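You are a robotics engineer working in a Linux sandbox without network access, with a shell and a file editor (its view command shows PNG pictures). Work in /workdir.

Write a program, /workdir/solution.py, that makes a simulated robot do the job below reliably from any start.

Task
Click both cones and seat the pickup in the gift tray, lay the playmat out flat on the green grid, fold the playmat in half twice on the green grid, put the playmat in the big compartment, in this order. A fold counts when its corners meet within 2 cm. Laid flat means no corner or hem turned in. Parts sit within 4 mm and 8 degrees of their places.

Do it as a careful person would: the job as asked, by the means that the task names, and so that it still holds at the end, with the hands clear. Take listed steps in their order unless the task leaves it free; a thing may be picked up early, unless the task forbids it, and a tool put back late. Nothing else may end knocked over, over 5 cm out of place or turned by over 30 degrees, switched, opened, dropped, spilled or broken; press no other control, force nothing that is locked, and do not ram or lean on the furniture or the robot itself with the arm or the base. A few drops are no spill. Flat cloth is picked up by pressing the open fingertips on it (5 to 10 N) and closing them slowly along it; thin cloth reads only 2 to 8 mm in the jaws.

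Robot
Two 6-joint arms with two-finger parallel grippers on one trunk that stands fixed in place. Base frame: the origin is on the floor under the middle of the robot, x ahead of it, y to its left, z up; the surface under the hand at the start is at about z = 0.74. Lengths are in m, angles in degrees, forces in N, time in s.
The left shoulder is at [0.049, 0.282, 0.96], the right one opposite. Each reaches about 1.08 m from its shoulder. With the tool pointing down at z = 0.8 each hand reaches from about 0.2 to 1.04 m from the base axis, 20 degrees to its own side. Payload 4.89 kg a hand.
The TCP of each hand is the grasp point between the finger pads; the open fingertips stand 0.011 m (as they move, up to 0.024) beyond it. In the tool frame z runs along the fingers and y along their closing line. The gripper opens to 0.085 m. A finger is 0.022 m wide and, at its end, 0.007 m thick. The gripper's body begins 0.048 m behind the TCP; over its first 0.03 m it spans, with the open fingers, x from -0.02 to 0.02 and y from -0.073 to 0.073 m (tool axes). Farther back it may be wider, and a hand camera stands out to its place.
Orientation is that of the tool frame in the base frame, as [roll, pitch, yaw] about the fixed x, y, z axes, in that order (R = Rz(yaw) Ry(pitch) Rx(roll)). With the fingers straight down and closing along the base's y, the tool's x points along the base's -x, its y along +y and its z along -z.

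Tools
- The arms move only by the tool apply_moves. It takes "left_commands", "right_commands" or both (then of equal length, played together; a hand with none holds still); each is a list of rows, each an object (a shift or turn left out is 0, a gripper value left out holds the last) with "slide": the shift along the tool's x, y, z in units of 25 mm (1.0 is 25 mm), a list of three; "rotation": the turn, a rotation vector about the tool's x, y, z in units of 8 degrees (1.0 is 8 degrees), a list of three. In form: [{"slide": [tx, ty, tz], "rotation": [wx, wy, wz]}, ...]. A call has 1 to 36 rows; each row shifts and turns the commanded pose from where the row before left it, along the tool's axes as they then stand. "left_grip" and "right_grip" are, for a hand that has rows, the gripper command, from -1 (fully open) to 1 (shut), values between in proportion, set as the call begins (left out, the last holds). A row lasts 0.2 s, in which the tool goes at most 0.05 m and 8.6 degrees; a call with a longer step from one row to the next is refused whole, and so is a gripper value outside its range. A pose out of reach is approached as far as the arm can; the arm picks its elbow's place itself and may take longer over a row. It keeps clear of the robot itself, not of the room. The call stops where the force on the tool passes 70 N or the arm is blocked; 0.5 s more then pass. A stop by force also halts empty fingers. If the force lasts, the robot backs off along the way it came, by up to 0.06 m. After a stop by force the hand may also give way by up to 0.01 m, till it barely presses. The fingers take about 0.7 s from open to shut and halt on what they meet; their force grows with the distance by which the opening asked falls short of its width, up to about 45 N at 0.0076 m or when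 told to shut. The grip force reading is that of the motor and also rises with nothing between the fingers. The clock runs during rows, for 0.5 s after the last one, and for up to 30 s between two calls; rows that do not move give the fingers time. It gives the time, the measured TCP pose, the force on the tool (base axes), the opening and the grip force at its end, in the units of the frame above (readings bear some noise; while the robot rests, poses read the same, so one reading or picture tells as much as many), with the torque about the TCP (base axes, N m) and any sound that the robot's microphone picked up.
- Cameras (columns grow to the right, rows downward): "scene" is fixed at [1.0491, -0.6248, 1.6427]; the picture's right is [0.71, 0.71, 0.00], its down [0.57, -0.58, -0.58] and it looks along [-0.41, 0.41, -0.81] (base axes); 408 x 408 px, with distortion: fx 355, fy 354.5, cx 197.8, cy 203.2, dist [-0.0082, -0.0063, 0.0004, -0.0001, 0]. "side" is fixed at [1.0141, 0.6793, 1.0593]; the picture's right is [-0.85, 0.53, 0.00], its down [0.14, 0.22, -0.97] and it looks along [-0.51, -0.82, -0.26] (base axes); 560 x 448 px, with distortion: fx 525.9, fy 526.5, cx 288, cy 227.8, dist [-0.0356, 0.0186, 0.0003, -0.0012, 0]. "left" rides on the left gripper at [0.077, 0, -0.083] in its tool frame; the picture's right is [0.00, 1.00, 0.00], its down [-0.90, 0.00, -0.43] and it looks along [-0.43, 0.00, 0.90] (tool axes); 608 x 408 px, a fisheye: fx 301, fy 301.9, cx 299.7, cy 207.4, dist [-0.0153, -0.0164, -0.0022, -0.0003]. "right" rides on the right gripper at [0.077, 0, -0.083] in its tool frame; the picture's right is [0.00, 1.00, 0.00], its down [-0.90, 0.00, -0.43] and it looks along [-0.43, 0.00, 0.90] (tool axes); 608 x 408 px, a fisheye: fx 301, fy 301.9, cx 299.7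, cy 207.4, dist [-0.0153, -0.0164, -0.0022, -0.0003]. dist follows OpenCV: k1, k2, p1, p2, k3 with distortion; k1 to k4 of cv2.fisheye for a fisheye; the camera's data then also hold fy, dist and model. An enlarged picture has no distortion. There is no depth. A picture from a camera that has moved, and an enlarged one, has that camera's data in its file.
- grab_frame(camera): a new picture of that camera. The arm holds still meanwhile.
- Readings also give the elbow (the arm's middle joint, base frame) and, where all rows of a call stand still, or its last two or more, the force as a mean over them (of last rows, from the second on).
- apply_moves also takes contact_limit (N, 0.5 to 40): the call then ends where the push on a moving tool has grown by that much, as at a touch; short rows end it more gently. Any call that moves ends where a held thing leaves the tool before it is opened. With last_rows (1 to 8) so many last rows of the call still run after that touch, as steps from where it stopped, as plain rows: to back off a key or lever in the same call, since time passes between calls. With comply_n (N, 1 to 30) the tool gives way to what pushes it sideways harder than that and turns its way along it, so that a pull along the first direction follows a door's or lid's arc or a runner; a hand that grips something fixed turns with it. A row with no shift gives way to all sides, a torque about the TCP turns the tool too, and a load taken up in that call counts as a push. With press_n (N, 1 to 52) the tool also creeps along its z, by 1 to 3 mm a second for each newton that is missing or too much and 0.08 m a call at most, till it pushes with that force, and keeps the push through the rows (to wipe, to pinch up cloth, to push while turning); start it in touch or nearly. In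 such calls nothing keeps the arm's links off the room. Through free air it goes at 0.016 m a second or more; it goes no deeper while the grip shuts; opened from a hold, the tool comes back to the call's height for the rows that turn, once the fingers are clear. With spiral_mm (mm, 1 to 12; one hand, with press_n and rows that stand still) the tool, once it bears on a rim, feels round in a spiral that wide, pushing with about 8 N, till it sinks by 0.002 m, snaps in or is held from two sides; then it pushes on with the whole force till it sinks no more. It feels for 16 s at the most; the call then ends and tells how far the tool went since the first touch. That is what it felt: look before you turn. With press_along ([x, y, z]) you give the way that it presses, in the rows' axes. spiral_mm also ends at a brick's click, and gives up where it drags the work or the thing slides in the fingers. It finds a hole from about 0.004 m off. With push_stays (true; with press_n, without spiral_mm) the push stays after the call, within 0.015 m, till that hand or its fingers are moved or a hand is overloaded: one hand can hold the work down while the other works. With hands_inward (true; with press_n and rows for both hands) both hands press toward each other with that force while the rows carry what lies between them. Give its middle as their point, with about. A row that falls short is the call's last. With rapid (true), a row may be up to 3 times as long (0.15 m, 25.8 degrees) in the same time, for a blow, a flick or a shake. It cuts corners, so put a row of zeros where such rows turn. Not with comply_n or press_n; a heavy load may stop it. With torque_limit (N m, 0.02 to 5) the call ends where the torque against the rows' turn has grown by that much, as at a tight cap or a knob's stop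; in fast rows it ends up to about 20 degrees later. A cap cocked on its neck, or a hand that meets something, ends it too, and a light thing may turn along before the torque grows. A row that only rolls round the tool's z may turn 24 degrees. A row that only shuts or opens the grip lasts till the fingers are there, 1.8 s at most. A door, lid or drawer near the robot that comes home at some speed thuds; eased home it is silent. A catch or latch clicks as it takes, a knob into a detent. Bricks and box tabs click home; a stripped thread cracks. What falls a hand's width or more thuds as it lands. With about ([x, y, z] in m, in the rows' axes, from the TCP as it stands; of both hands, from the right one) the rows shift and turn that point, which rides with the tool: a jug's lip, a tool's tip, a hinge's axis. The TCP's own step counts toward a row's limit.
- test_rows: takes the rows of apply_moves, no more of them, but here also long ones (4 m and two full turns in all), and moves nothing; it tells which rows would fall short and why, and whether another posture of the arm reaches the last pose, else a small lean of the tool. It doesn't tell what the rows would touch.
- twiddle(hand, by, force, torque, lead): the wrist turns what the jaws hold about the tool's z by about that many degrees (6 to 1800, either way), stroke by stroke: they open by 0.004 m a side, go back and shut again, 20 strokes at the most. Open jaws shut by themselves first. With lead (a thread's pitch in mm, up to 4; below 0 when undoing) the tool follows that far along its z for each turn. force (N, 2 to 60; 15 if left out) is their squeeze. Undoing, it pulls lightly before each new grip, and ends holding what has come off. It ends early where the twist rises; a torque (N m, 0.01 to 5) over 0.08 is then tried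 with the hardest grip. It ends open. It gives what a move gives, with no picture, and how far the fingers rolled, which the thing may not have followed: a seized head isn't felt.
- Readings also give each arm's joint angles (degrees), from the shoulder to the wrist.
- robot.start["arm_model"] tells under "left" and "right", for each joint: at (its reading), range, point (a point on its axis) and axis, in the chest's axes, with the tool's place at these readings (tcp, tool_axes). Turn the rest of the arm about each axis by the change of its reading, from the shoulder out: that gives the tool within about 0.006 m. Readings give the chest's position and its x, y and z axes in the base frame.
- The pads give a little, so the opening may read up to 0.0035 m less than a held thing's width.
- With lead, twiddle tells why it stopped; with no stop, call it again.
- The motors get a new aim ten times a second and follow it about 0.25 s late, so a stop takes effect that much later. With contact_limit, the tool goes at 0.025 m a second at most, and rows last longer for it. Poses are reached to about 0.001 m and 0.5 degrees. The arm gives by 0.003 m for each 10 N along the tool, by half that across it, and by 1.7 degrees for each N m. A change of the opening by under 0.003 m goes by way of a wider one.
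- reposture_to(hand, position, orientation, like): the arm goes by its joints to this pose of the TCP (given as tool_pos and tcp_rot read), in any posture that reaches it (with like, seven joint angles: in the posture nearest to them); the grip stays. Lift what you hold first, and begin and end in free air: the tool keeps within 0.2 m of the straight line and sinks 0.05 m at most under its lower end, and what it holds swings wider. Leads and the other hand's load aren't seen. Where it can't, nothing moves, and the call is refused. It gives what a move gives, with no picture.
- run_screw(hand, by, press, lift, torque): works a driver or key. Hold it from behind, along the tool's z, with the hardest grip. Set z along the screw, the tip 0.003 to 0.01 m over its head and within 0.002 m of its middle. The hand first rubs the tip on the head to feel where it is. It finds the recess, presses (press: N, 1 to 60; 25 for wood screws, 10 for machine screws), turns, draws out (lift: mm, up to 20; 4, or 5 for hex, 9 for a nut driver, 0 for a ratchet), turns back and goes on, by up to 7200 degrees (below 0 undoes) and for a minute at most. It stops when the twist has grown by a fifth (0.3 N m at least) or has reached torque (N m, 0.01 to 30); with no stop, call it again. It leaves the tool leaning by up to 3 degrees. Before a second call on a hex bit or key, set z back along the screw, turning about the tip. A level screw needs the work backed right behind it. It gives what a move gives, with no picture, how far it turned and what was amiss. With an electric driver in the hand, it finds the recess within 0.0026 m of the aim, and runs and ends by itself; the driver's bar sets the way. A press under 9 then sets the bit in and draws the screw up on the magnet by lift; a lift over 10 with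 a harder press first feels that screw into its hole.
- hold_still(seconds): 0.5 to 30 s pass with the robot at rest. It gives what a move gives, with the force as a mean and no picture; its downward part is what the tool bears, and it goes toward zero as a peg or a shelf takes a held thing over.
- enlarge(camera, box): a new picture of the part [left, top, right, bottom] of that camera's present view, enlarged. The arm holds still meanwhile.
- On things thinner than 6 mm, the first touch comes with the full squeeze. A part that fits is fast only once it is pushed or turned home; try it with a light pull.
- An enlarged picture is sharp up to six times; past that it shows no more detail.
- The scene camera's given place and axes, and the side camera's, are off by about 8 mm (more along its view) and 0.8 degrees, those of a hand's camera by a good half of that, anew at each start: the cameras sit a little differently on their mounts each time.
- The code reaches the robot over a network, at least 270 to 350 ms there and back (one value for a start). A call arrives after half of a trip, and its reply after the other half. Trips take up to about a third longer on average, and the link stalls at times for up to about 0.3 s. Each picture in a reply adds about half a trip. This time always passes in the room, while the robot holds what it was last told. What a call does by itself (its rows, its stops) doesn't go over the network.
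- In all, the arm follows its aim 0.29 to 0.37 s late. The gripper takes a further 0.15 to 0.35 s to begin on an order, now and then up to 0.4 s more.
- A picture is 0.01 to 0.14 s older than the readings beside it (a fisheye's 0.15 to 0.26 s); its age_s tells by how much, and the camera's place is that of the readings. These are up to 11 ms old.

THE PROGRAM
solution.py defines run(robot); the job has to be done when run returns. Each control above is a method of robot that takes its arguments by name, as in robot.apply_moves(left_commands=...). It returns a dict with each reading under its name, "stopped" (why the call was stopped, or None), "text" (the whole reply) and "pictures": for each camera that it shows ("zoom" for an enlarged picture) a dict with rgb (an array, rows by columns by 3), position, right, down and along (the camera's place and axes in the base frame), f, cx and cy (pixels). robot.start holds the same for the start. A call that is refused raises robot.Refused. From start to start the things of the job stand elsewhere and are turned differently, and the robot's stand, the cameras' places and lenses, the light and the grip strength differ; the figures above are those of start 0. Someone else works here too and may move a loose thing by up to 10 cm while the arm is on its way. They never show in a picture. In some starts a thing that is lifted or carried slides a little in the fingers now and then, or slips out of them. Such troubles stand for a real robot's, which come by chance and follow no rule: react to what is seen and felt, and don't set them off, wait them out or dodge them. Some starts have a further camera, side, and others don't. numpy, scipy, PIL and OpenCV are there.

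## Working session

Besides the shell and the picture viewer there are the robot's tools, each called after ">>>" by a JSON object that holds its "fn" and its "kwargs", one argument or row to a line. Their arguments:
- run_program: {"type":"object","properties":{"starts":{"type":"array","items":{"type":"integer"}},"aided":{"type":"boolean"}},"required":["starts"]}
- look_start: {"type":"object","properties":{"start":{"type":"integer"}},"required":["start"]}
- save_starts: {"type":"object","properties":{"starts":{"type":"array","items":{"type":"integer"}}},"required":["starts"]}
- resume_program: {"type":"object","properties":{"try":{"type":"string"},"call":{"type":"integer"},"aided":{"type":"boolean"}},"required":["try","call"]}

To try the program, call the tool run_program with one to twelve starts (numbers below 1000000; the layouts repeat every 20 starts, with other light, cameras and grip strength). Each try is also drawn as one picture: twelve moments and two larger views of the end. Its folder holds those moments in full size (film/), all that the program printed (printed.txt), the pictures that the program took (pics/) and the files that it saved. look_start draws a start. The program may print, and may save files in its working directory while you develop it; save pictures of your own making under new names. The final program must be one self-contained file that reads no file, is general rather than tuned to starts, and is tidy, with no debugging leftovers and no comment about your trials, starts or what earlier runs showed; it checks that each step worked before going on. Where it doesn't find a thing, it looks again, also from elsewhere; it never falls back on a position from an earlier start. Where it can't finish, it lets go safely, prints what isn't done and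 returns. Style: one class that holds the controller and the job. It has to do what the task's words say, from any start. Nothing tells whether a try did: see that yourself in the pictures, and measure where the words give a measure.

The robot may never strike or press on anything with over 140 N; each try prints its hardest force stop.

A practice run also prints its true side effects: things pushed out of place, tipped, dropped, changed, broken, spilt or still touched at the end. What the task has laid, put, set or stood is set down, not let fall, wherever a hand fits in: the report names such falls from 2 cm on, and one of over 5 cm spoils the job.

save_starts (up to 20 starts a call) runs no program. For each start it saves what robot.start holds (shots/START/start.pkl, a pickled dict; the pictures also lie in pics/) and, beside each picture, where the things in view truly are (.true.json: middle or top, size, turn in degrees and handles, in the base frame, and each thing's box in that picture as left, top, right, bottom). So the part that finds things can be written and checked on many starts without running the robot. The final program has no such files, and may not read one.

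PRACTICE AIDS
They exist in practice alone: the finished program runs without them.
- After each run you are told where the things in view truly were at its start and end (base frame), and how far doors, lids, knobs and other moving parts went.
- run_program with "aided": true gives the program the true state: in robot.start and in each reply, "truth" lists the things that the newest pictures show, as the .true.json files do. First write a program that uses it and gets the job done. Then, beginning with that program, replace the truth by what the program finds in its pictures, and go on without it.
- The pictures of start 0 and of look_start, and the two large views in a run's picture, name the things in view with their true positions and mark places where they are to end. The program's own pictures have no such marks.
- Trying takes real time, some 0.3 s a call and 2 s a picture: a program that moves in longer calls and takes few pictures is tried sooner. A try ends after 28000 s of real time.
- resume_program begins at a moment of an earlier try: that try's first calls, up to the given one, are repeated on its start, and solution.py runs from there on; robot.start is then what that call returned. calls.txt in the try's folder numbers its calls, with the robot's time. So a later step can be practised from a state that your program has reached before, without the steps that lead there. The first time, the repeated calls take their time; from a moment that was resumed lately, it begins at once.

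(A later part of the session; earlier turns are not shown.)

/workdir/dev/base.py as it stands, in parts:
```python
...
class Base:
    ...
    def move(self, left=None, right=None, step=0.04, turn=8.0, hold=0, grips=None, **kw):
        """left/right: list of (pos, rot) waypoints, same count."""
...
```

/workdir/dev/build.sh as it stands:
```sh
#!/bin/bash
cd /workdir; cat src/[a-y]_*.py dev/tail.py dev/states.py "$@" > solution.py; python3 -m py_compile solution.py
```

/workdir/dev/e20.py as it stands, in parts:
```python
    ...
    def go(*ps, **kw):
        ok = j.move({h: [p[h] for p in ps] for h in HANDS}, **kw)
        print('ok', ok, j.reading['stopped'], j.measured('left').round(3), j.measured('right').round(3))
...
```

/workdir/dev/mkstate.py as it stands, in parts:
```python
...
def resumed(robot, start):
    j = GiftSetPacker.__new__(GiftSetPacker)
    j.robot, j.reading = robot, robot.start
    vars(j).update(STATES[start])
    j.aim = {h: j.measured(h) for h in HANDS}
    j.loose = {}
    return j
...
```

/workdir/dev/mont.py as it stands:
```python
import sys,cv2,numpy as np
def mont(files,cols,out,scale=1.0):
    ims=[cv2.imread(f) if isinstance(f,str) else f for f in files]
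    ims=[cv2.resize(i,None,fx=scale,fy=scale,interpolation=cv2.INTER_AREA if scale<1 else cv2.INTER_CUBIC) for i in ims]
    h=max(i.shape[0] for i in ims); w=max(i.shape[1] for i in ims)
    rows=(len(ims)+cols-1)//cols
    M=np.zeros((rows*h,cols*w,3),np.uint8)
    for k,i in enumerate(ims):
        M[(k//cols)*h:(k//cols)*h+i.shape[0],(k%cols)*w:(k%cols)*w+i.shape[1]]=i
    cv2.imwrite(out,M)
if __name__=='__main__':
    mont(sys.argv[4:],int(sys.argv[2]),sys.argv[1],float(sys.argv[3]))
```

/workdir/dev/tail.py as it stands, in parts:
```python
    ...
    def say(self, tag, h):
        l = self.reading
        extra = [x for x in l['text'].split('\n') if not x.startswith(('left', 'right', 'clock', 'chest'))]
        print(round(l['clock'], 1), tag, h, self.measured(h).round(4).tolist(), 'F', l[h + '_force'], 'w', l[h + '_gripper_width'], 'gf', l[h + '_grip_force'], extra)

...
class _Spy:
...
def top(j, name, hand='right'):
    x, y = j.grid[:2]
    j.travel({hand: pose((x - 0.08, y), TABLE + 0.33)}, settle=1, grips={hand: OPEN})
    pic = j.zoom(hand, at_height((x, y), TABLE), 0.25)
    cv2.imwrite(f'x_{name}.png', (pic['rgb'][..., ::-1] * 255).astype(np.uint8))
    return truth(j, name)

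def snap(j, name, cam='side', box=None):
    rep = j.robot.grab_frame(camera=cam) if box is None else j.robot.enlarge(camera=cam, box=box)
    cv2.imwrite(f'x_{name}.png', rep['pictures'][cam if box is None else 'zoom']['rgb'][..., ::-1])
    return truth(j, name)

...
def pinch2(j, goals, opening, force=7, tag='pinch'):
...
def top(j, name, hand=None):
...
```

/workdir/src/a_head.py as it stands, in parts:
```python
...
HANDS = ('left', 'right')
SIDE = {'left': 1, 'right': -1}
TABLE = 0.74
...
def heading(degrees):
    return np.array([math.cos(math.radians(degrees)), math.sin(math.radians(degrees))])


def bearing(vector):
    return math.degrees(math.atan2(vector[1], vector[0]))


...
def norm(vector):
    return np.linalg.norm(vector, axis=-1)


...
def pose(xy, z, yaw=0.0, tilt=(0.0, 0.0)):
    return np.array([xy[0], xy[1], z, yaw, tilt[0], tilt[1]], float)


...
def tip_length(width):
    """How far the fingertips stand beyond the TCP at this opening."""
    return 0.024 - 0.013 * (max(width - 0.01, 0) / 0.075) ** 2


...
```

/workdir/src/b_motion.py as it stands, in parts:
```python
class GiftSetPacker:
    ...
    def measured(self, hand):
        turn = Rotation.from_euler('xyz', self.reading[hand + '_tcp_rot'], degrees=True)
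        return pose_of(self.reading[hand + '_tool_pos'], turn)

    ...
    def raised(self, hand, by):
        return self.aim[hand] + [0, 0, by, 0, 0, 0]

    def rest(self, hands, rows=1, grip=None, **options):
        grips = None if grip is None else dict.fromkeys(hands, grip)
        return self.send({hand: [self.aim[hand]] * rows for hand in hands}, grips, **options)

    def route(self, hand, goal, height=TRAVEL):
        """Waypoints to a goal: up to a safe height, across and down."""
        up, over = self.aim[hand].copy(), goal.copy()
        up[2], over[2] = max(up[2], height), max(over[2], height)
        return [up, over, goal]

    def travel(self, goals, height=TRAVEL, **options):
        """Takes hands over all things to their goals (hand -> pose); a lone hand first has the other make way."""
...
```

View /workdir/view/m.png

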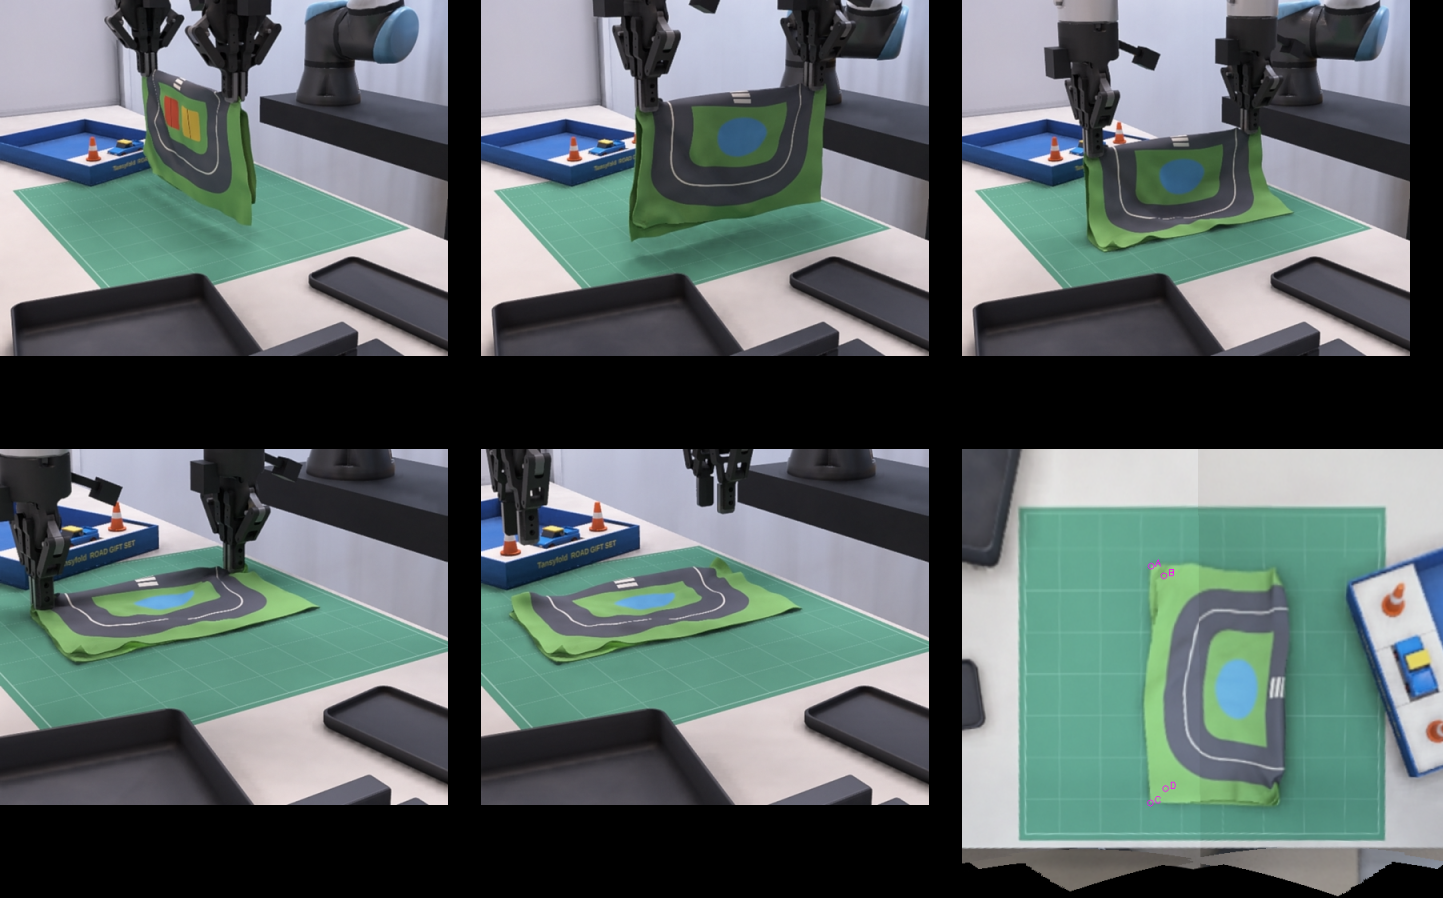

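```bash
cd /workdir; ls runs/022_start0 runs/023_start0; cat runs/022_start0/printed.txt runs/023_start0/printed.txt; cat dev/e17.py; python3 dev/mont.py view/m.png 4 0.6 runs/022_start0/x_*.png runs/023_start0/x_*.png
```

```text
runs/022_start0:
calls.txt
film
film.png
p001.pkl
p002.pkl
p003.pkl
p004.pkl
pics
printed.txt
solution.py
x_k0.png
x_k1.png
x_k2.png
x_k3.png
x_k4.png
x_k5.png

runs/023_start0:
calls.txt
film
film.png
p001.pkl
p002.pkl
pics
printed.txt
solution.py
x_k0.png
x_k1.png
x_k2.png
x_k3.png
238.4 call 11 pic 4 k4 {'top_z': 0.753, 'own_corners': [[0.783, 0.058, 0.741], [0.448, 0.043, 0.75], [0.432, -0.24, 0.744], [0.782, -0.223, 0.741]], 'lies_open': 0.97}
238.4 call 12 pic 4 k5 {'top_z': 0.753, 'own_corners': [[0.783, 0.058, 0.741], [0.448, 0.043, 0.75], [0.432, -0.24, 0.744], [0.782, -0.223, 0.741]], 'lies_open': 0.97}
226.5 call 4 pic 0 k0 {'top_z': 0.753, 'own_corners': [[0.783, 0.058, 0.741], [0.441, 0.048, 0.75], [0.432, -0.24, 0.744], [0.782, -0.223, 0.741]], 'lies_open': 0.97}
229.2 call 6 pic 1 1 {'top_z': 0.753, 'own_corners': [[0.783, 0.058, 0.741], [0.441, 0.048, 0.75], [0.432, -0.24, 0.744], [0.782, -0.223, 0.741]], 'lies_open': 0.97}
239.2 call 11 pic 1 k2 {'top_z': 0.757, 'own_corners': [[0.773, 0.066, 0.741], [0.429, 0.06, 0.757], [0.422, -0.225, 0.743], [0.777, -0.219, 0.741]], 'lies_open': 0.97}
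243.9 call 14 pic 2 3 {'top_z': 0.766, 'own_corners': [[0.755, 0.076, 0.741], [0.472, 0.06, 0.749], [0.414, -0.211, 0.744], [0.767, -0.211, 0.741]], 'lies_open': 0.9}
def run(robot):
    j = resumed(_Spy(robot), 0)
    corner_shots(j, np.array([[0.783, 0.058, 0.741], [0.448, 0.043, 0.75], [0.432, -0.24, 0.744], [0.782, -0.223, 0.741]]), 'k')
    snap(j, 'k4', 'side', [330, 240, 420, 330])
    snap(j, 'k5', 'side', [110, 220, 260, 370])
```

View /workdir/view/m.png

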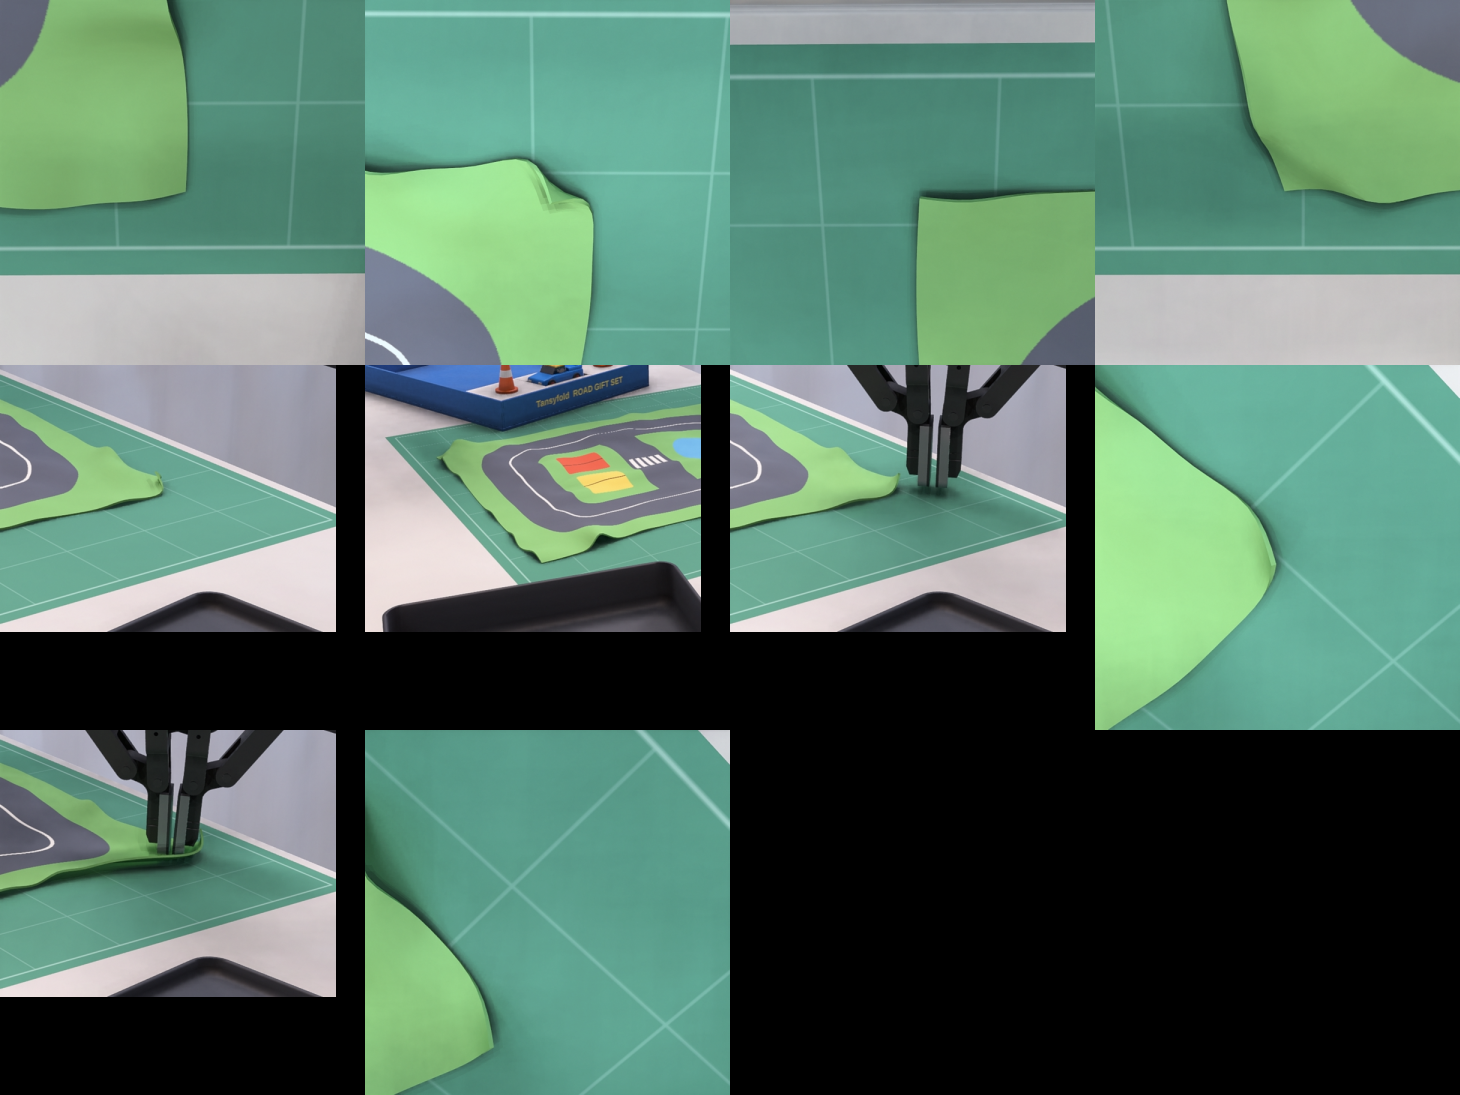

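```bash
cd /workdir; cat >> dev/tail.py <<'EOF'

def pair(centre, way, half, z, yaws):
    return {h: pose(np.asarray(centre) + SIDE[h] * half * heading(way + 90), TABLE + z, yaws[h] + way) for h in HANDS}

def go2(j, *ps, **kw):
    ok = j.move({h: [p[h] for p in ps] for h in HANDS}, **kw)
    if not ok: print('NOT ok', j.reading['stopped'], j.measured('left').round(3), j.measured('right').round(3))

def gaps(c):
    return {a + b: round(float(norm(c['ABCD'.index(a)] - c['ABCD'.index(b)])) * 1000) for a, b in itertools.combinations('ABCD', 2)}
EOF
cat > dev/e21.py <<'EOF'
def run(robot):
    j = resumed(_Spy(robot), 0)
    x, y = j.grid[:2]
    B = np.array([0.727, -0.036]); u = heading(45)
    j.travel({'left': pose(B - 0.035 * u, TABLE + 0.031, -45)}, grips={'left': 0.0}, settle=1)
    j.go('left', pose(B + 0.002 * u, TABLE + 0.030, -45), speed=0.04, settle=1)
    snap(j, 'h0', 'side', [180, 280, 280, 380])
    j.rest(['left'], 8, press_n=25)
    j.say('pressed', 'left')
    j.go('left', j.raised('left', 0.06))
    snap(j, 'h1', 'side', [180, 280, 280, 380])
    L = np.array([0.587, -0.037]); R = np.array([0.587, -0.178])
    pinch2(j, {'left': (*L, -90), 'right': (*R, 90)}, 0.05, force=10)
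    half = norm(j.aim['left'][:2] - j.aim['right'][:2]) / 2
    c = (L + R) / 2
    yaws = {'left': -90, 'right': 90}
    go2(j, pair(c, 0, half, 0.07, yaws), speed=0.1)
    snap(j, 'h2', 'side', [170, 170, 400, 400])
    go2(j, pair(c, 0, half, 0.18, yaws), speed=0.12)
    snap(j, 'h3', 'side', [170, 170, 400, 400])
    u = heading(0)
    go2(j, *[pair(c + s * u, 0, half, z, yaws) for s, z in [(-0.08, 0.18), (-0.05, 0.15), (0.01, 0.105), (0.07, 0.055), (0.105, 0.036)]], speed=0.1)
    j.rest(HANDS, grip=0.04)
    j.move({h: [j.raised(h, 0.08)] for h in HANDS})
    snap(j, 'h4', 'side', [180, 170, 400, 390])
    print(gaps(top(j, 'h5')))
EOF
dev/build.sh dev/e21.py
```

```text
(no output)
```

>>> {"fn": "resume_program", "kwargs": {
  "try": "025_start0",
  "call": 129,
  "aided": true
}}

```text
start 0: the program ran to its end; ended at 298 s after 21 calls; force stops 0; side effects: none; picture: runs/026_start0/film.png
truly, at the start (base frame, m): gift tray middle [0.636, -0.456, 0.76], turned -161.0 degrees; mini pickup middle [0.458, 0.245, 0.753], turned -110.0 degrees; traffic cone middle [0.635, -0.048, 0.76], turned 138.0 degrees; traffic cone middle [0.498, 0.142, 0.76], turned -6.0 degrees; playmat middle [0.842, 0.239, 0.76], its own corners [[0.79, 0.345, 0.745], [0.774, 0.167, 0.746], [0.895, 0.133, 0.778], [0.919, 0.321, 0.745]], 29% lying open; green grid top [0.6, -0.09, 0.74], turned 90.0 degrees; big compartment top [0.648, -0.492, 0.744], turned -161.0 degrees; toy tray middle [0.559, 0.29, 0.746], turned -81.0 degrees; mat tray middle [0.841, 0.243, 0.757], turned -101.0 degrees; red plug middle [0.545, 0.483, 0.746], turned 0.0 degrees; green plug middle [0.595, 0.508, 0.746], turned 0.0 degrees; yellow plug middle [0.445, 0.478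, 0.746], turned 0.0 degrees; supply switch middle [0.74, 0.57, 0.815], turned to -12.0 degrees (shut -12.0, open 12.0); black plug middle [0.495, 0.525, 0.746], turned 0.0 degrees
truly, at the end (base frame, m): gift tray middle [0.635, -0.456, 0.76], turned -160.0 degrees; mini pickup middle [0.599, -0.348, 0.775], turned -161.0 degrees; traffic cone middle [0.523, -0.375, 0.79], turned 138.0 degrees; traffic cone middle [0.67, -0.322, 0.79], turned -8.0 degrees; playmat middle [0.637, -0.114, 0.747], its own corners [[0.566, -0.04, 0.741], [0.585, -0.045, 0.741], [0.558, -0.02, 0.741], [0.573, -0.049, 0.747]], 28% lying open; green grid top [0.6, -0.09, 0.74], turned 90.0 degrees; big compartment top [0.648, -0.492, 0.744], turned -160.0 degrees; toy tray middle [0.559, 0.29, 0.746], turned -81.0 degrees
truly, parts that move: supply switch turns from -12 (shut) to 12 (open) degrees: -12 at the start, -12 to -12 on the way, -12 at the end
261.1 call 4 pic 0 h0 {'top_z': 0.764, 'own_corners': [[0.734, -0.025, 0.743], [0.732, -0.031, 0.744], [0.438, -0.024, 0.741], [0.456, -0.043, 0.744]], 'lies_open': 0.5}
264.2 pressed left [0.729, -0.03, 0.7657, -44.8003, -0.2823, -0.1424] F [-5.4, 1.7, 25.0] w 0.0 gf 32.3 []
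265.6 call 7 pic 0 h1 {'top_z': 0.764, 'own_corners': [[0.735, -0.026, 0.744], [0.729, -0.034, 0.751], [0.438, -0.024, 0.741], [0.456, -0.043, 0.744]], 'lies_open': 0.5}
273.1 pinch pressed left [0.5879, -0.0358, 0.7631, -89.9003, 0.3002, -0.0995] F [0.7, 2.1, 10.3] w 0.0506 gf 1.9 []
273.1 pinch pressed right [0.5909, -0.1748, 0.7626, 89.9999, -0.1, 0.1] F [-0.2, 1.0, 8.4] w 0.0506 gf 1.3 []
279.1 pinch shut left [0.5885, -0.0365, 0.7666, -90.0013, 0.5, -0.3] F [0.9, 0.1, 9.9] w 0.0042 gf 45.4 []
279.1 pinch shut right [0.5912, -0.174, 0.7658, 90.0, -0.2, 0.0] F [-0.3, 1.8, 8.8] w 0.0042 gf 7.2 []
281.2 call 12 pic 0 h2 {'top_z': 0.801, 'own_corners': [[0.697, -0.036, 0.744], [0.686, -0.042, 0.751], [0.466, -0.022, 0.741], [0.48, -0.045, 0.744]], 'lies_open': 0.4}
283.8 call 14 pic 0 h3 {'top_z': 0.912, 'own_corners': [[0.6, -0.035, 0.766], [0.606, -0.043, 0.781], [0.586, -0.024, 0.763], [0.584, -0.045, 0.769]], 'lies_open': 0.09}
292.3 call 18 pic 0 h4 {'top_z': 0.775, 'own_corners': [[0.566, -0.04, 0.741], [0.585, -0.045, 0.741], [0.558, -0.02, 0.741], [0.573, -0.049, 0.747]], 'lies_open': 0.28}
296.6 call 21 pic 2 h5 {'top_z': 0.775, 'own_corners': [[0.566, -0.04, 0.741], [0.585, -0.045, 0.741], [0.558, -0.02, 0.741], [0.573, -0.049, 0.747]], 'lies_open': 0.28}
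{'AB': 20, 'AC': 22, 'AD': 13, 'BC': 37, 'BD': 14, 'CD': 33}
```

```bash
cd /workdir; python3 dev/mont.py view/m.png 3 0.8 runs/026_start0/x_h[0-5].png
```

```text
(no output)
```

View /workdir/view/m.png

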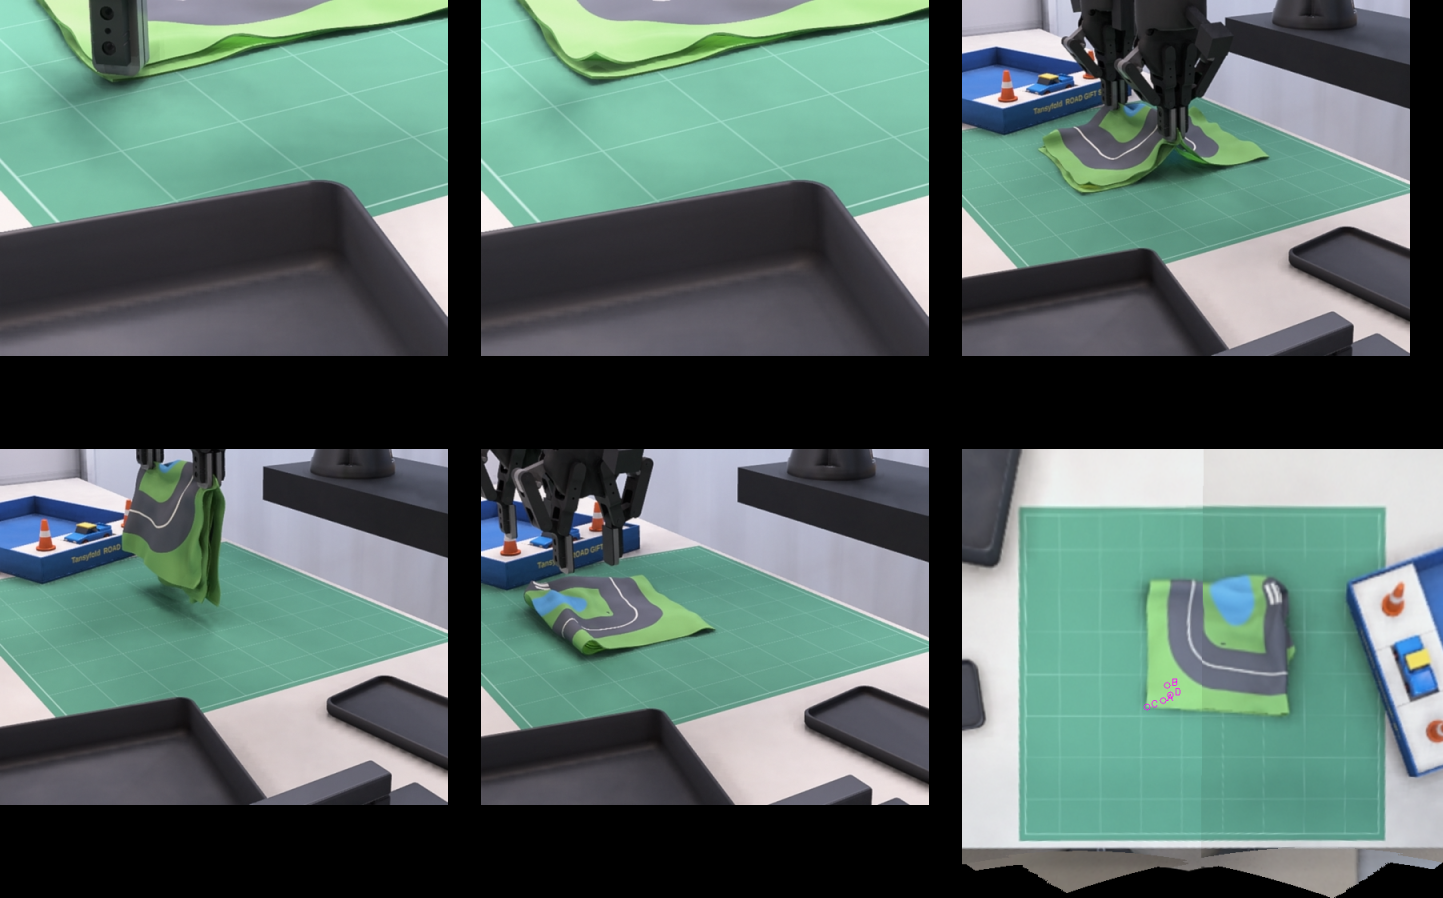

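```bash
cd /workdir; ls runs/019_start0 runs/020_start0 runs/021_start0; cat runs/021_start0/printed.txt; cat dev/e14.py; python3 dev/mont.py view/m.png 3 0.8 runs/019_start0/x_*.png runs/020_start0/x_*.png runs/021_start0/x_c[12].png
```

```text
runs/019_start0:
calls.txt
film
film.png
p001.pkl
pics
printed.txt
solution.py
x_a0.png
x_a1.png
x_a2.png
x_a3.png
x_a6.png

runs/020_start0:
calls.txt
film
film.png
p001.pkl
p002.pkl
pics
printed.txt
solution.py
x_a6.png

runs/021_start0:
calls.txt
film
film.png
p001.pkl
p002.pkl
pics
printed.txt
solution.py
x_c0left.png
x_c0right.png
x_c1.png
x_c2.png
x_c3.png
193.9 pinch pressed left [0.6836, 0.0553, 0.7633, -30.0005, -0.3598, -0.0232] F [-1.4, 0.1, 8.3] w 0.0404 gf 1.6 []
193.9 pinch pressed right [0.7441, -0.0753, 0.7634, 82.1998, -0.0719, 0.2117] F [-1.5, -1.5, 12.6] w 0.0413 gf 2.4 []
195.7 pinch shut left [0.6837, 0.055, 0.7654, -30.0002, -0.1866, -0.1232] F [-0.3, -1.1, 8.6] w 0.0018 gf 44.8 []
195.7 pinch shut right [0.7443, -0.0747, 0.7654, 82.1997, 0.2837, -0.1398] F [-1.9, 1.3, 7.9] w 0.0018 gf 43.9 []
195.7 call 4 pic 0 c0left {'top_z': 0.779, 'own_corners': [[0.682, 0.056, 0.742], [0.512, -0.104, 0.741], [0.55, -0.212, 0.741], [0.745, -0.076, 0.741]], 'lies_open': 0.46}
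195.7 call 5 pic 0 c0right {'top_z': 0.779, 'own_corners': [[0.682, 0.056, 0.742], [0.512, -0.104, 0.741], [0.55, -0.212, 0.741], [0.745, -0.076, 0.741]], 'lies_open': 0.46}
200.7 up left [0.4493, 0.0136, 1.135, -44.6999, -0.0007, 0.1414] F [0.5, 0.2, 0.5] w 0.0018 gf 45.3 []
200.7 up right [0.4482, -0.1965, 1.1327, 44.9, -0.0706, 0.0708] F [0.4, 0.4, -0.5] w 0.0018 gf 43.8 []
202.9 stretch left [0.4497, 0.0387, 1.1385, -44.8003, -0.2833, 0.1404] F [-0.7, -2.4, -0.6] w 0.0018 gf 44.3 ["stopped in row 1 (left hand): the force on the tool changed by as much as was asked; the commanded pose now lies on the row's line, as far along as the tool got"]
202.9 stretch right [0.4496, -0.2176, 1.137, 45.0, 0.0707, 0.0707] F [-1.1, 3.7, 0.1] w 0.0022 gf 43.8 ["stopped in row 1 (left hand): the force on the tool changed by as much as was asked; the commanded pose now lies on the row's line, as far along as the tool got"]
202.9 call 8 pic 0 c1 {'top_z': 1.124, 'own_corners': [[0.449, 0.04, 1.115], [0.439, 0.009, 0.786], [0.424, -0.265, 0.799], [0.45, -0.223, 1.107]], 'lies_open': 0.13}
209.7 call 10 pic 0 c2 {'top_z': 0.76, 'own_corners': [[0.76, 0.04, 0.749], [0.445, 0.042, 0.75], [0.428, -0.241, 0.744], [0.76, -0.221, 0.741]], 'lies_open': 0.98}
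216.3 call 15 pic 2 c3 {'top_z': 0.753, 'own_corners': [[0.783, 0.058, 0.741], [0.448, 0.043, 0.75], [0.432, -0.24, 0.744], [0.782, -0.223, 0.741]], 'lies_open': 0.97}
def run(robot):
    j = resumed(_Spy(robot), 0)
    h = 'left'
    mt = np.array([0.841, 0.243, -11.0])
    at = mt[:2] + turned((-0.003, -0.066), mt[2])
    yaw = mt[2] + 90
    j.hover(h, at, yaw, TABLE + 0.12, 0.05)
    j.go(h, pose(at, TABLE + 0.024 + 0.021, yaw), speed=0.1)
    j.say('down', h)
    snap(j, 'a0', 'left', [150, 100, 450, 400])
    j.rest([h], 1, grip=0.001)
    j.say('shut', h)
    snap(j, 'a1', 'left', [150, 100, 450, 400])
    x, y = j.grid[:2]
    way = heading(-115)
    j.go(h, pose(at, TABLE + 0.09, yaw), pose(at + 0.1 * way, TABLE + 0.1, yaw), pose(at + 0.25 * way, TABLE + 0.09, yaw), speed=0.13)
    snap(j, 'a2', 'scene', [200, 100, 400, 300])
    j.go(h, pose(at + 0.33 * way, TABLE + 0.07, yaw), pose(at + 0.38 * way, TABLE + 0.04, yaw), speed=0.13)
    j.say('pulled', h)
    snap(j, 'a3', 'scene', [200, 100, 400, 300])
    j.let_go(h, 0.06)
    top(j, 'a6', 'left')
```

View /workdir/view/m.png

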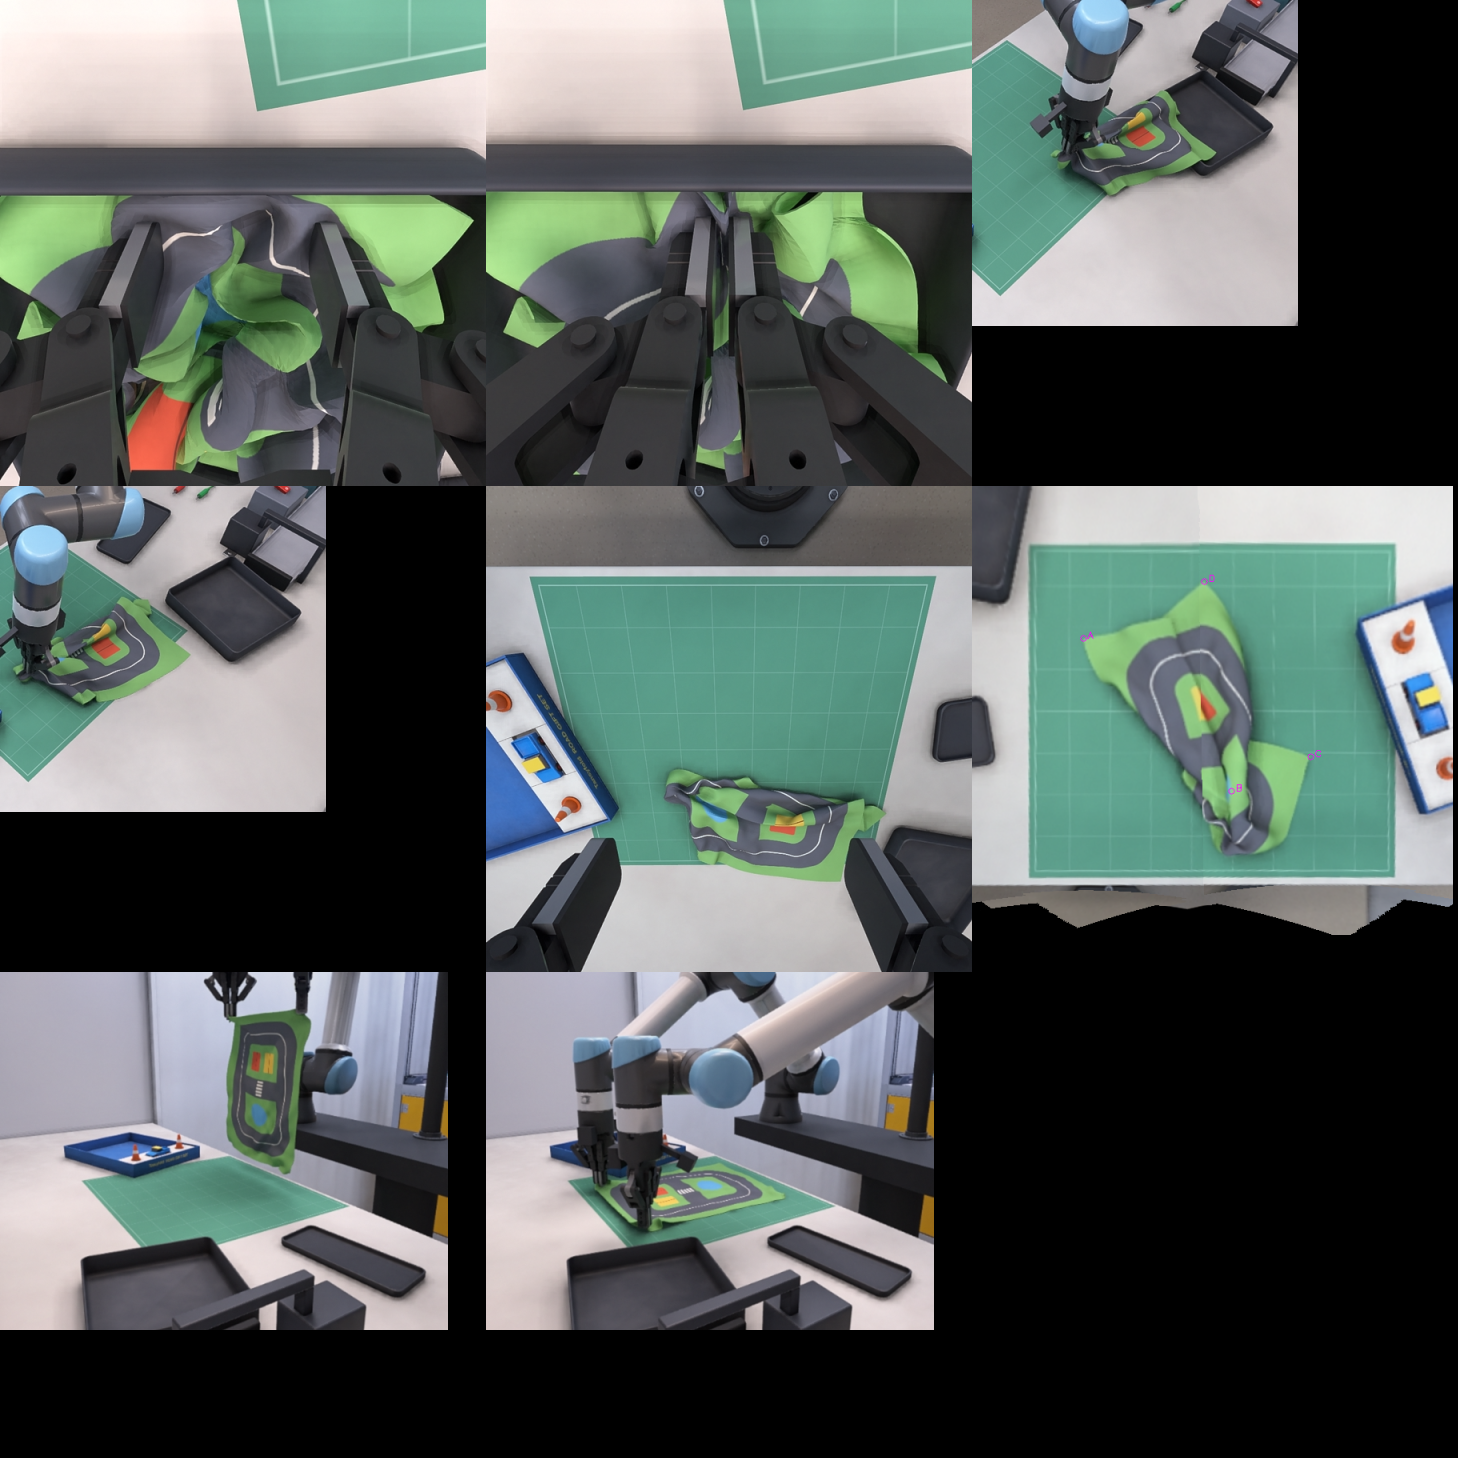

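```bash
cd /workdir; cat > dev/e22.py <<'EOF'
def run(robot):
    j = resumed(_Spy(robot), 0)
    x, y = j.grid[:2]
    A = np.array([0.69, 0.071]); D = np.array([0.76, -0.079])
    pinch2(j, {'left': (*(A + 0.035 * heading(-71) + 0.009 * heading(-161)), 19)}, 0.04)
    j.go('left', j.aim['left'] + [-0.01, 0.075, 0.02, 0, 0, 0], speed=0.1)
    c = snap(j, 'c0', 'scene', [200, 100, 400, 300])
    D = c[3, :2]
    at = D + 0.05 * heading(130) + 0.009 * heading(-140)
    z = TABLE + tip_length(0.04)
    j.go('right', *j.route('right', pose(at, z + 0.012, 40)), grip=0.04, settle=1)
    j.go('right', j.raised('right', -0.011), speed=0.05, press_n=7, settle=2)
    j.rest(['right'], 1, grip=0, press_n=7)
    j.say('shut', 'right')
    yaws = {'left': 0, 'right': 0}
    go2(j, pair((x + 0.03, y), 0, 0.085, 0.25, yaws), pair((x - 0.15, y), 0, 0.085, 0.42, yaws), speed=0.2, settle=2)
    j.move({h: [p] for h, p in pair((x - 0.15, y), 0, 0.2, 0.42, yaws).items()}, contact_limit=3)
    for h in HANDS: j.say('stretch', h)
    snap(j, 'c1', 'side', [200, 0, 500, 300])
    half = (j.aim['left'][1] - j.aim['right'][1]) / 2 - 0.002
    go2(j, *[pair((x + s, y), 0, half, z, yaws) for s, z in [(-0.26, 0.42), (-0.26, 0.35), (-0.12, 0.25), (0.05, 0.11), (0.165, 0.03)]], speed=0.15)
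    snap(j, 'c2', 'side', [110, 170, 330, 390])
    j.rest(HANDS, grip=0.04)
    j.move({h: [j.raised(h, 0.08)] for h in HANDS})
    snap(j, 'c3', 'side', [110, 220, 260, 370])
    c = top(j, 'c4')[:, :2]
    L, R = (c[0] + c[1]) / 2, (c[2] + c[3]) / 2
    way = bearing(L - R) - 90
    mid, half = (L + R) / 2, norm(L - R) / 2 - 0.015
    yaws = {'left': 90, 'right': 90}
    pinch2(j, {h: (*p[:2], p[3]) for h, p in pair(mid, way, half, 0, yaws).items()}, 0.045)
    half = norm(j.aim['left'][:2] - j.aim['right'][:2]) / 2
    go2(j, pair(mid, way, half, 0.21, yaws), speed=0.12)
    snap(j, 'g0', 'side', [130, 100, 430, 400])
    u = heading(-90)
    c = np.array([x - 0.02, y])
    go2(j, pair(c - 0.065 * u, -45, half, 0.21, yaws), pair(c - 0.13 * u, -90, half, 0.21, yaws), speed=0.12)
    go2(j, *[pair(c + s * u, -90, half, z, yaws) for s, z in [(-0.10, 0.18), (-0.03, 0.13), (0.05, 0.06), (0.09, 0.033)]], speed=0.1)
    j.rest(HANDS, grip=0.04)
    j.move({h: [j.raised(h, 0.08)] for h in HANDS})
    print(gaps(top(j, 'g5')))
EOF
dev/build.sh dev/e22.py
```

```text
(no output)
```

>>> {"fn": "resume_program", "kwargs": {
  "try": "020_start0",
  "call": 97,
  "aided": true
}}

```text
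start 0: the program ran to its end; ended at 266 s after 32 calls; force stops 0; side effects: none; picture: runs/027_start0/film.png
truly, at the start (base frame, m): gift tray middle [0.636, -0.456, 0.76], turned -161.0 degrees; mini pickup middle [0.458, 0.245, 0.753], turned -110.0 degrees; traffic cone middle [0.635, -0.048, 0.76], turned 138.0 degrees; traffic cone middle [0.498, 0.142, 0.76], turned -6.0 degrees; playmat middle [0.842, 0.239, 0.76], its own corners [[0.79, 0.345, 0.745], [0.774, 0.167, 0.746], [0.895, 0.133, 0.778], [0.919, 0.321, 0.745]], 29% lying open; green grid top [0.6, -0.09, 0.74], turned 90.0 degrees; big compartment top [0.648, -0.492, 0.744], turned -161.0 degrees; toy tray middle [0.559, 0.29, 0.746], turned -81.0 degrees; mat tray middle [0.841, 0.243, 0.757], turned -101.0 degrees; red plug middle [0.545, 0.483, 0.746], turned 0.0 degrees; green plug middle [0.595, 0.508, 0.746], turned 0.0 degrees; yellow plug middle [0.445, 0.478, 0.746], turned 0.0 degrees; supply switch middle [0.74, 0.57, 0.815], turned to -12.0 degrees (shut -12.0, open 12.0); black plug middle [0.495, 0.525, 0.746], turned 0.0 degrees
truly, at the end (base frame, m): gift tray middle [0.635, -0.456, 0.76], turned -160.0 degrees; mini pickup middle [0.599, -0.348, 0.775], turned -161.0 degrees; traffic cone middle [0.523, -0.375, 0.79], turned 138.0 degrees; traffic cone middle [0.67, -0.322, 0.79], turned -8.0 degrees; playmat middle [0.56, 0.03, 0.755], its own corners [[0.709, 0.104, 0.741], [0.482, 0.059, 0.742], [0.403, -0.025, 0.741], [0.612, 0.04, 0.743]], 29% lying open; green grid top [0.6, -0.09, 0.74], turned 90.0 degrees; big compartment top [0.648, -0.492, 0.744], turned -160.0 degrees; toy tray middle [0.566, 0.272, 0.746], turned -81.0 degrees
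truly, parts that move: supply switch turns from -12 (shut) to 12 (open) degrees: -12 at the start, -12 to -12 on the way, -12 at the end
left [0.693, 0.0332, 0.7658, 19.2, -0.1889, -0.0658] F [0.2, -1.1, 8.1] w 0.0023 gf 8.8 []
203.4 call 6 pic 0 c0 {'top_z': 0.779, 'own_corners': [[0.69, 0.136, 0.752], [0.517, -0.071, 0.741], [0.541, -0.211, 0.741], [0.767, -0.033, 0.741]], 'lies_open': 0.52}
213.0 shut right [0.7318, -0.0029, 0.7667, 40.1, 0.0644, -0.0765] F [1.1, -0.1, 0.0] w 0.0 gf 34.3 []
223.1 stretch left [0.4497, 0.1132, 1.16, -0.1, -0.0003, -0.2] F [0.0, -0.4, 0.0] w 0.0023 gf 8.3 []
223.1 stretch right [0.4503, -0.2874, 1.1596, 0.2, 0.0007, -0.2] F [1.1, 0.0, 0.4] w 0.0 gf 33.7 []
223.1 call 12 pic 0 c1 {'top_z': 1.146, 'own_corners': [[0.476, 0.118, 1.122], [0.423, 0.152, 0.837], [0.411, 0.098, 0.741], [0.413, 0.074, 0.911]], 'lies_open': 0.11}
229.8 call 14 pic 0 c2 {'top_z': 0.764, 'own_corners': [[0.783, 0.131, 0.747], [0.439, 0.166, 0.751], [0.344, 0.091, 0.712], [0.553, 0.079, 0.741]], 'lies_open': 0.44}
233.6 call 17 pic 0 c3 {'top_z': 0.765, 'own_corners': [[0.78, 0.15, 0.741], [0.439, 0.166, 0.751], [0.343, 0.09, 0.712], [0.553, 0.079, 0.741]], 'lies_open': 0.45}
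237.1 call 20 pic 2 c4 {'top_z': 0.765, 'own_corners': [[0.78, 0.15, 0.741], [0.439, 0.166, 0.751], [0.343, 0.09, 0.712], [0.553, 0.079, 0.741]], 'lies_open': 0.45}
245.2 pinch pressed left [0.5936, 0.1595, 0.7686, 21.378, -1.5177, -1.8831] F [-9.4, 18.0, 7.6] w 0.0454 gf 1.1 []
245.2 pinch pressed right [0.4643, 0.0885, 0.7654, 22.3189, 3.5582, 0.8117] F [7.4, -18.9, 8.1] w 0.0449 gf 0.1 []
251.1 pinch shut left [0.5938, 0.1603, 0.7705, 21.3695, -1.8174, -2.2149] F [-9.2, 19.6, 6.4] w 0.0027 gf 18.4 []
251.1 pinch shut right [0.4638, 0.0893, 0.7666, 22.4214, 3.5024, 0.6874] F [8.8, -18.1, 6.5] w 0.0018 gf 44.5 []
NOT ok stopped in row 5 (left hand): the arm was blocked (hand on the other arm); the commanded pose is now the measured one [ 0.596  0.156  0.822 19.672 -4.095 -2.208] [ 0.462  0.091  0.821 21.673  3.328  2.184]
252.8 call 25 pic 2 g0 {'top_z': 0.817, 'own_corners': [[0.764, 0.154, 0.741], [0.48, 0.144, 0.752], [0.36, 0.138, 0.738], [0.546, 0.115, 0.741]], 'lies_open': 0.31}
NOT ok None [ 0.653  0.041  0.948  5.703 -1.323  0.169] [ 0.515 -0.002  0.947 13.198  2.411  0.668]
NOT ok None [ 0.653  0.041  0.947  5.899 -1.084 -0.213] [ 0.514 -0.001  0.945 11.004  2.296  0.243]
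265.0 call 32 pic 4 g5 {'top_z': 0.799, 'own_corners': [[0.709, 0.104, 0.741], [0.482, 0.059, 0.742], [0.403, -0.025, 0.741], [0.612, 0.04, 0.743]], 'lies_open': 0.29}
{'AB': 231, 'AC': 332, 'AD': 116, 'BC': 115, 'BD': 131, 'CD': 219}
```

```bash
cd /workdir; python3 dev/mont.py view/m.png 3 0.8 runs/027_start0/x_c[1-4].png runs/027_start0/x_g*.png
```

```text
(no output)
```

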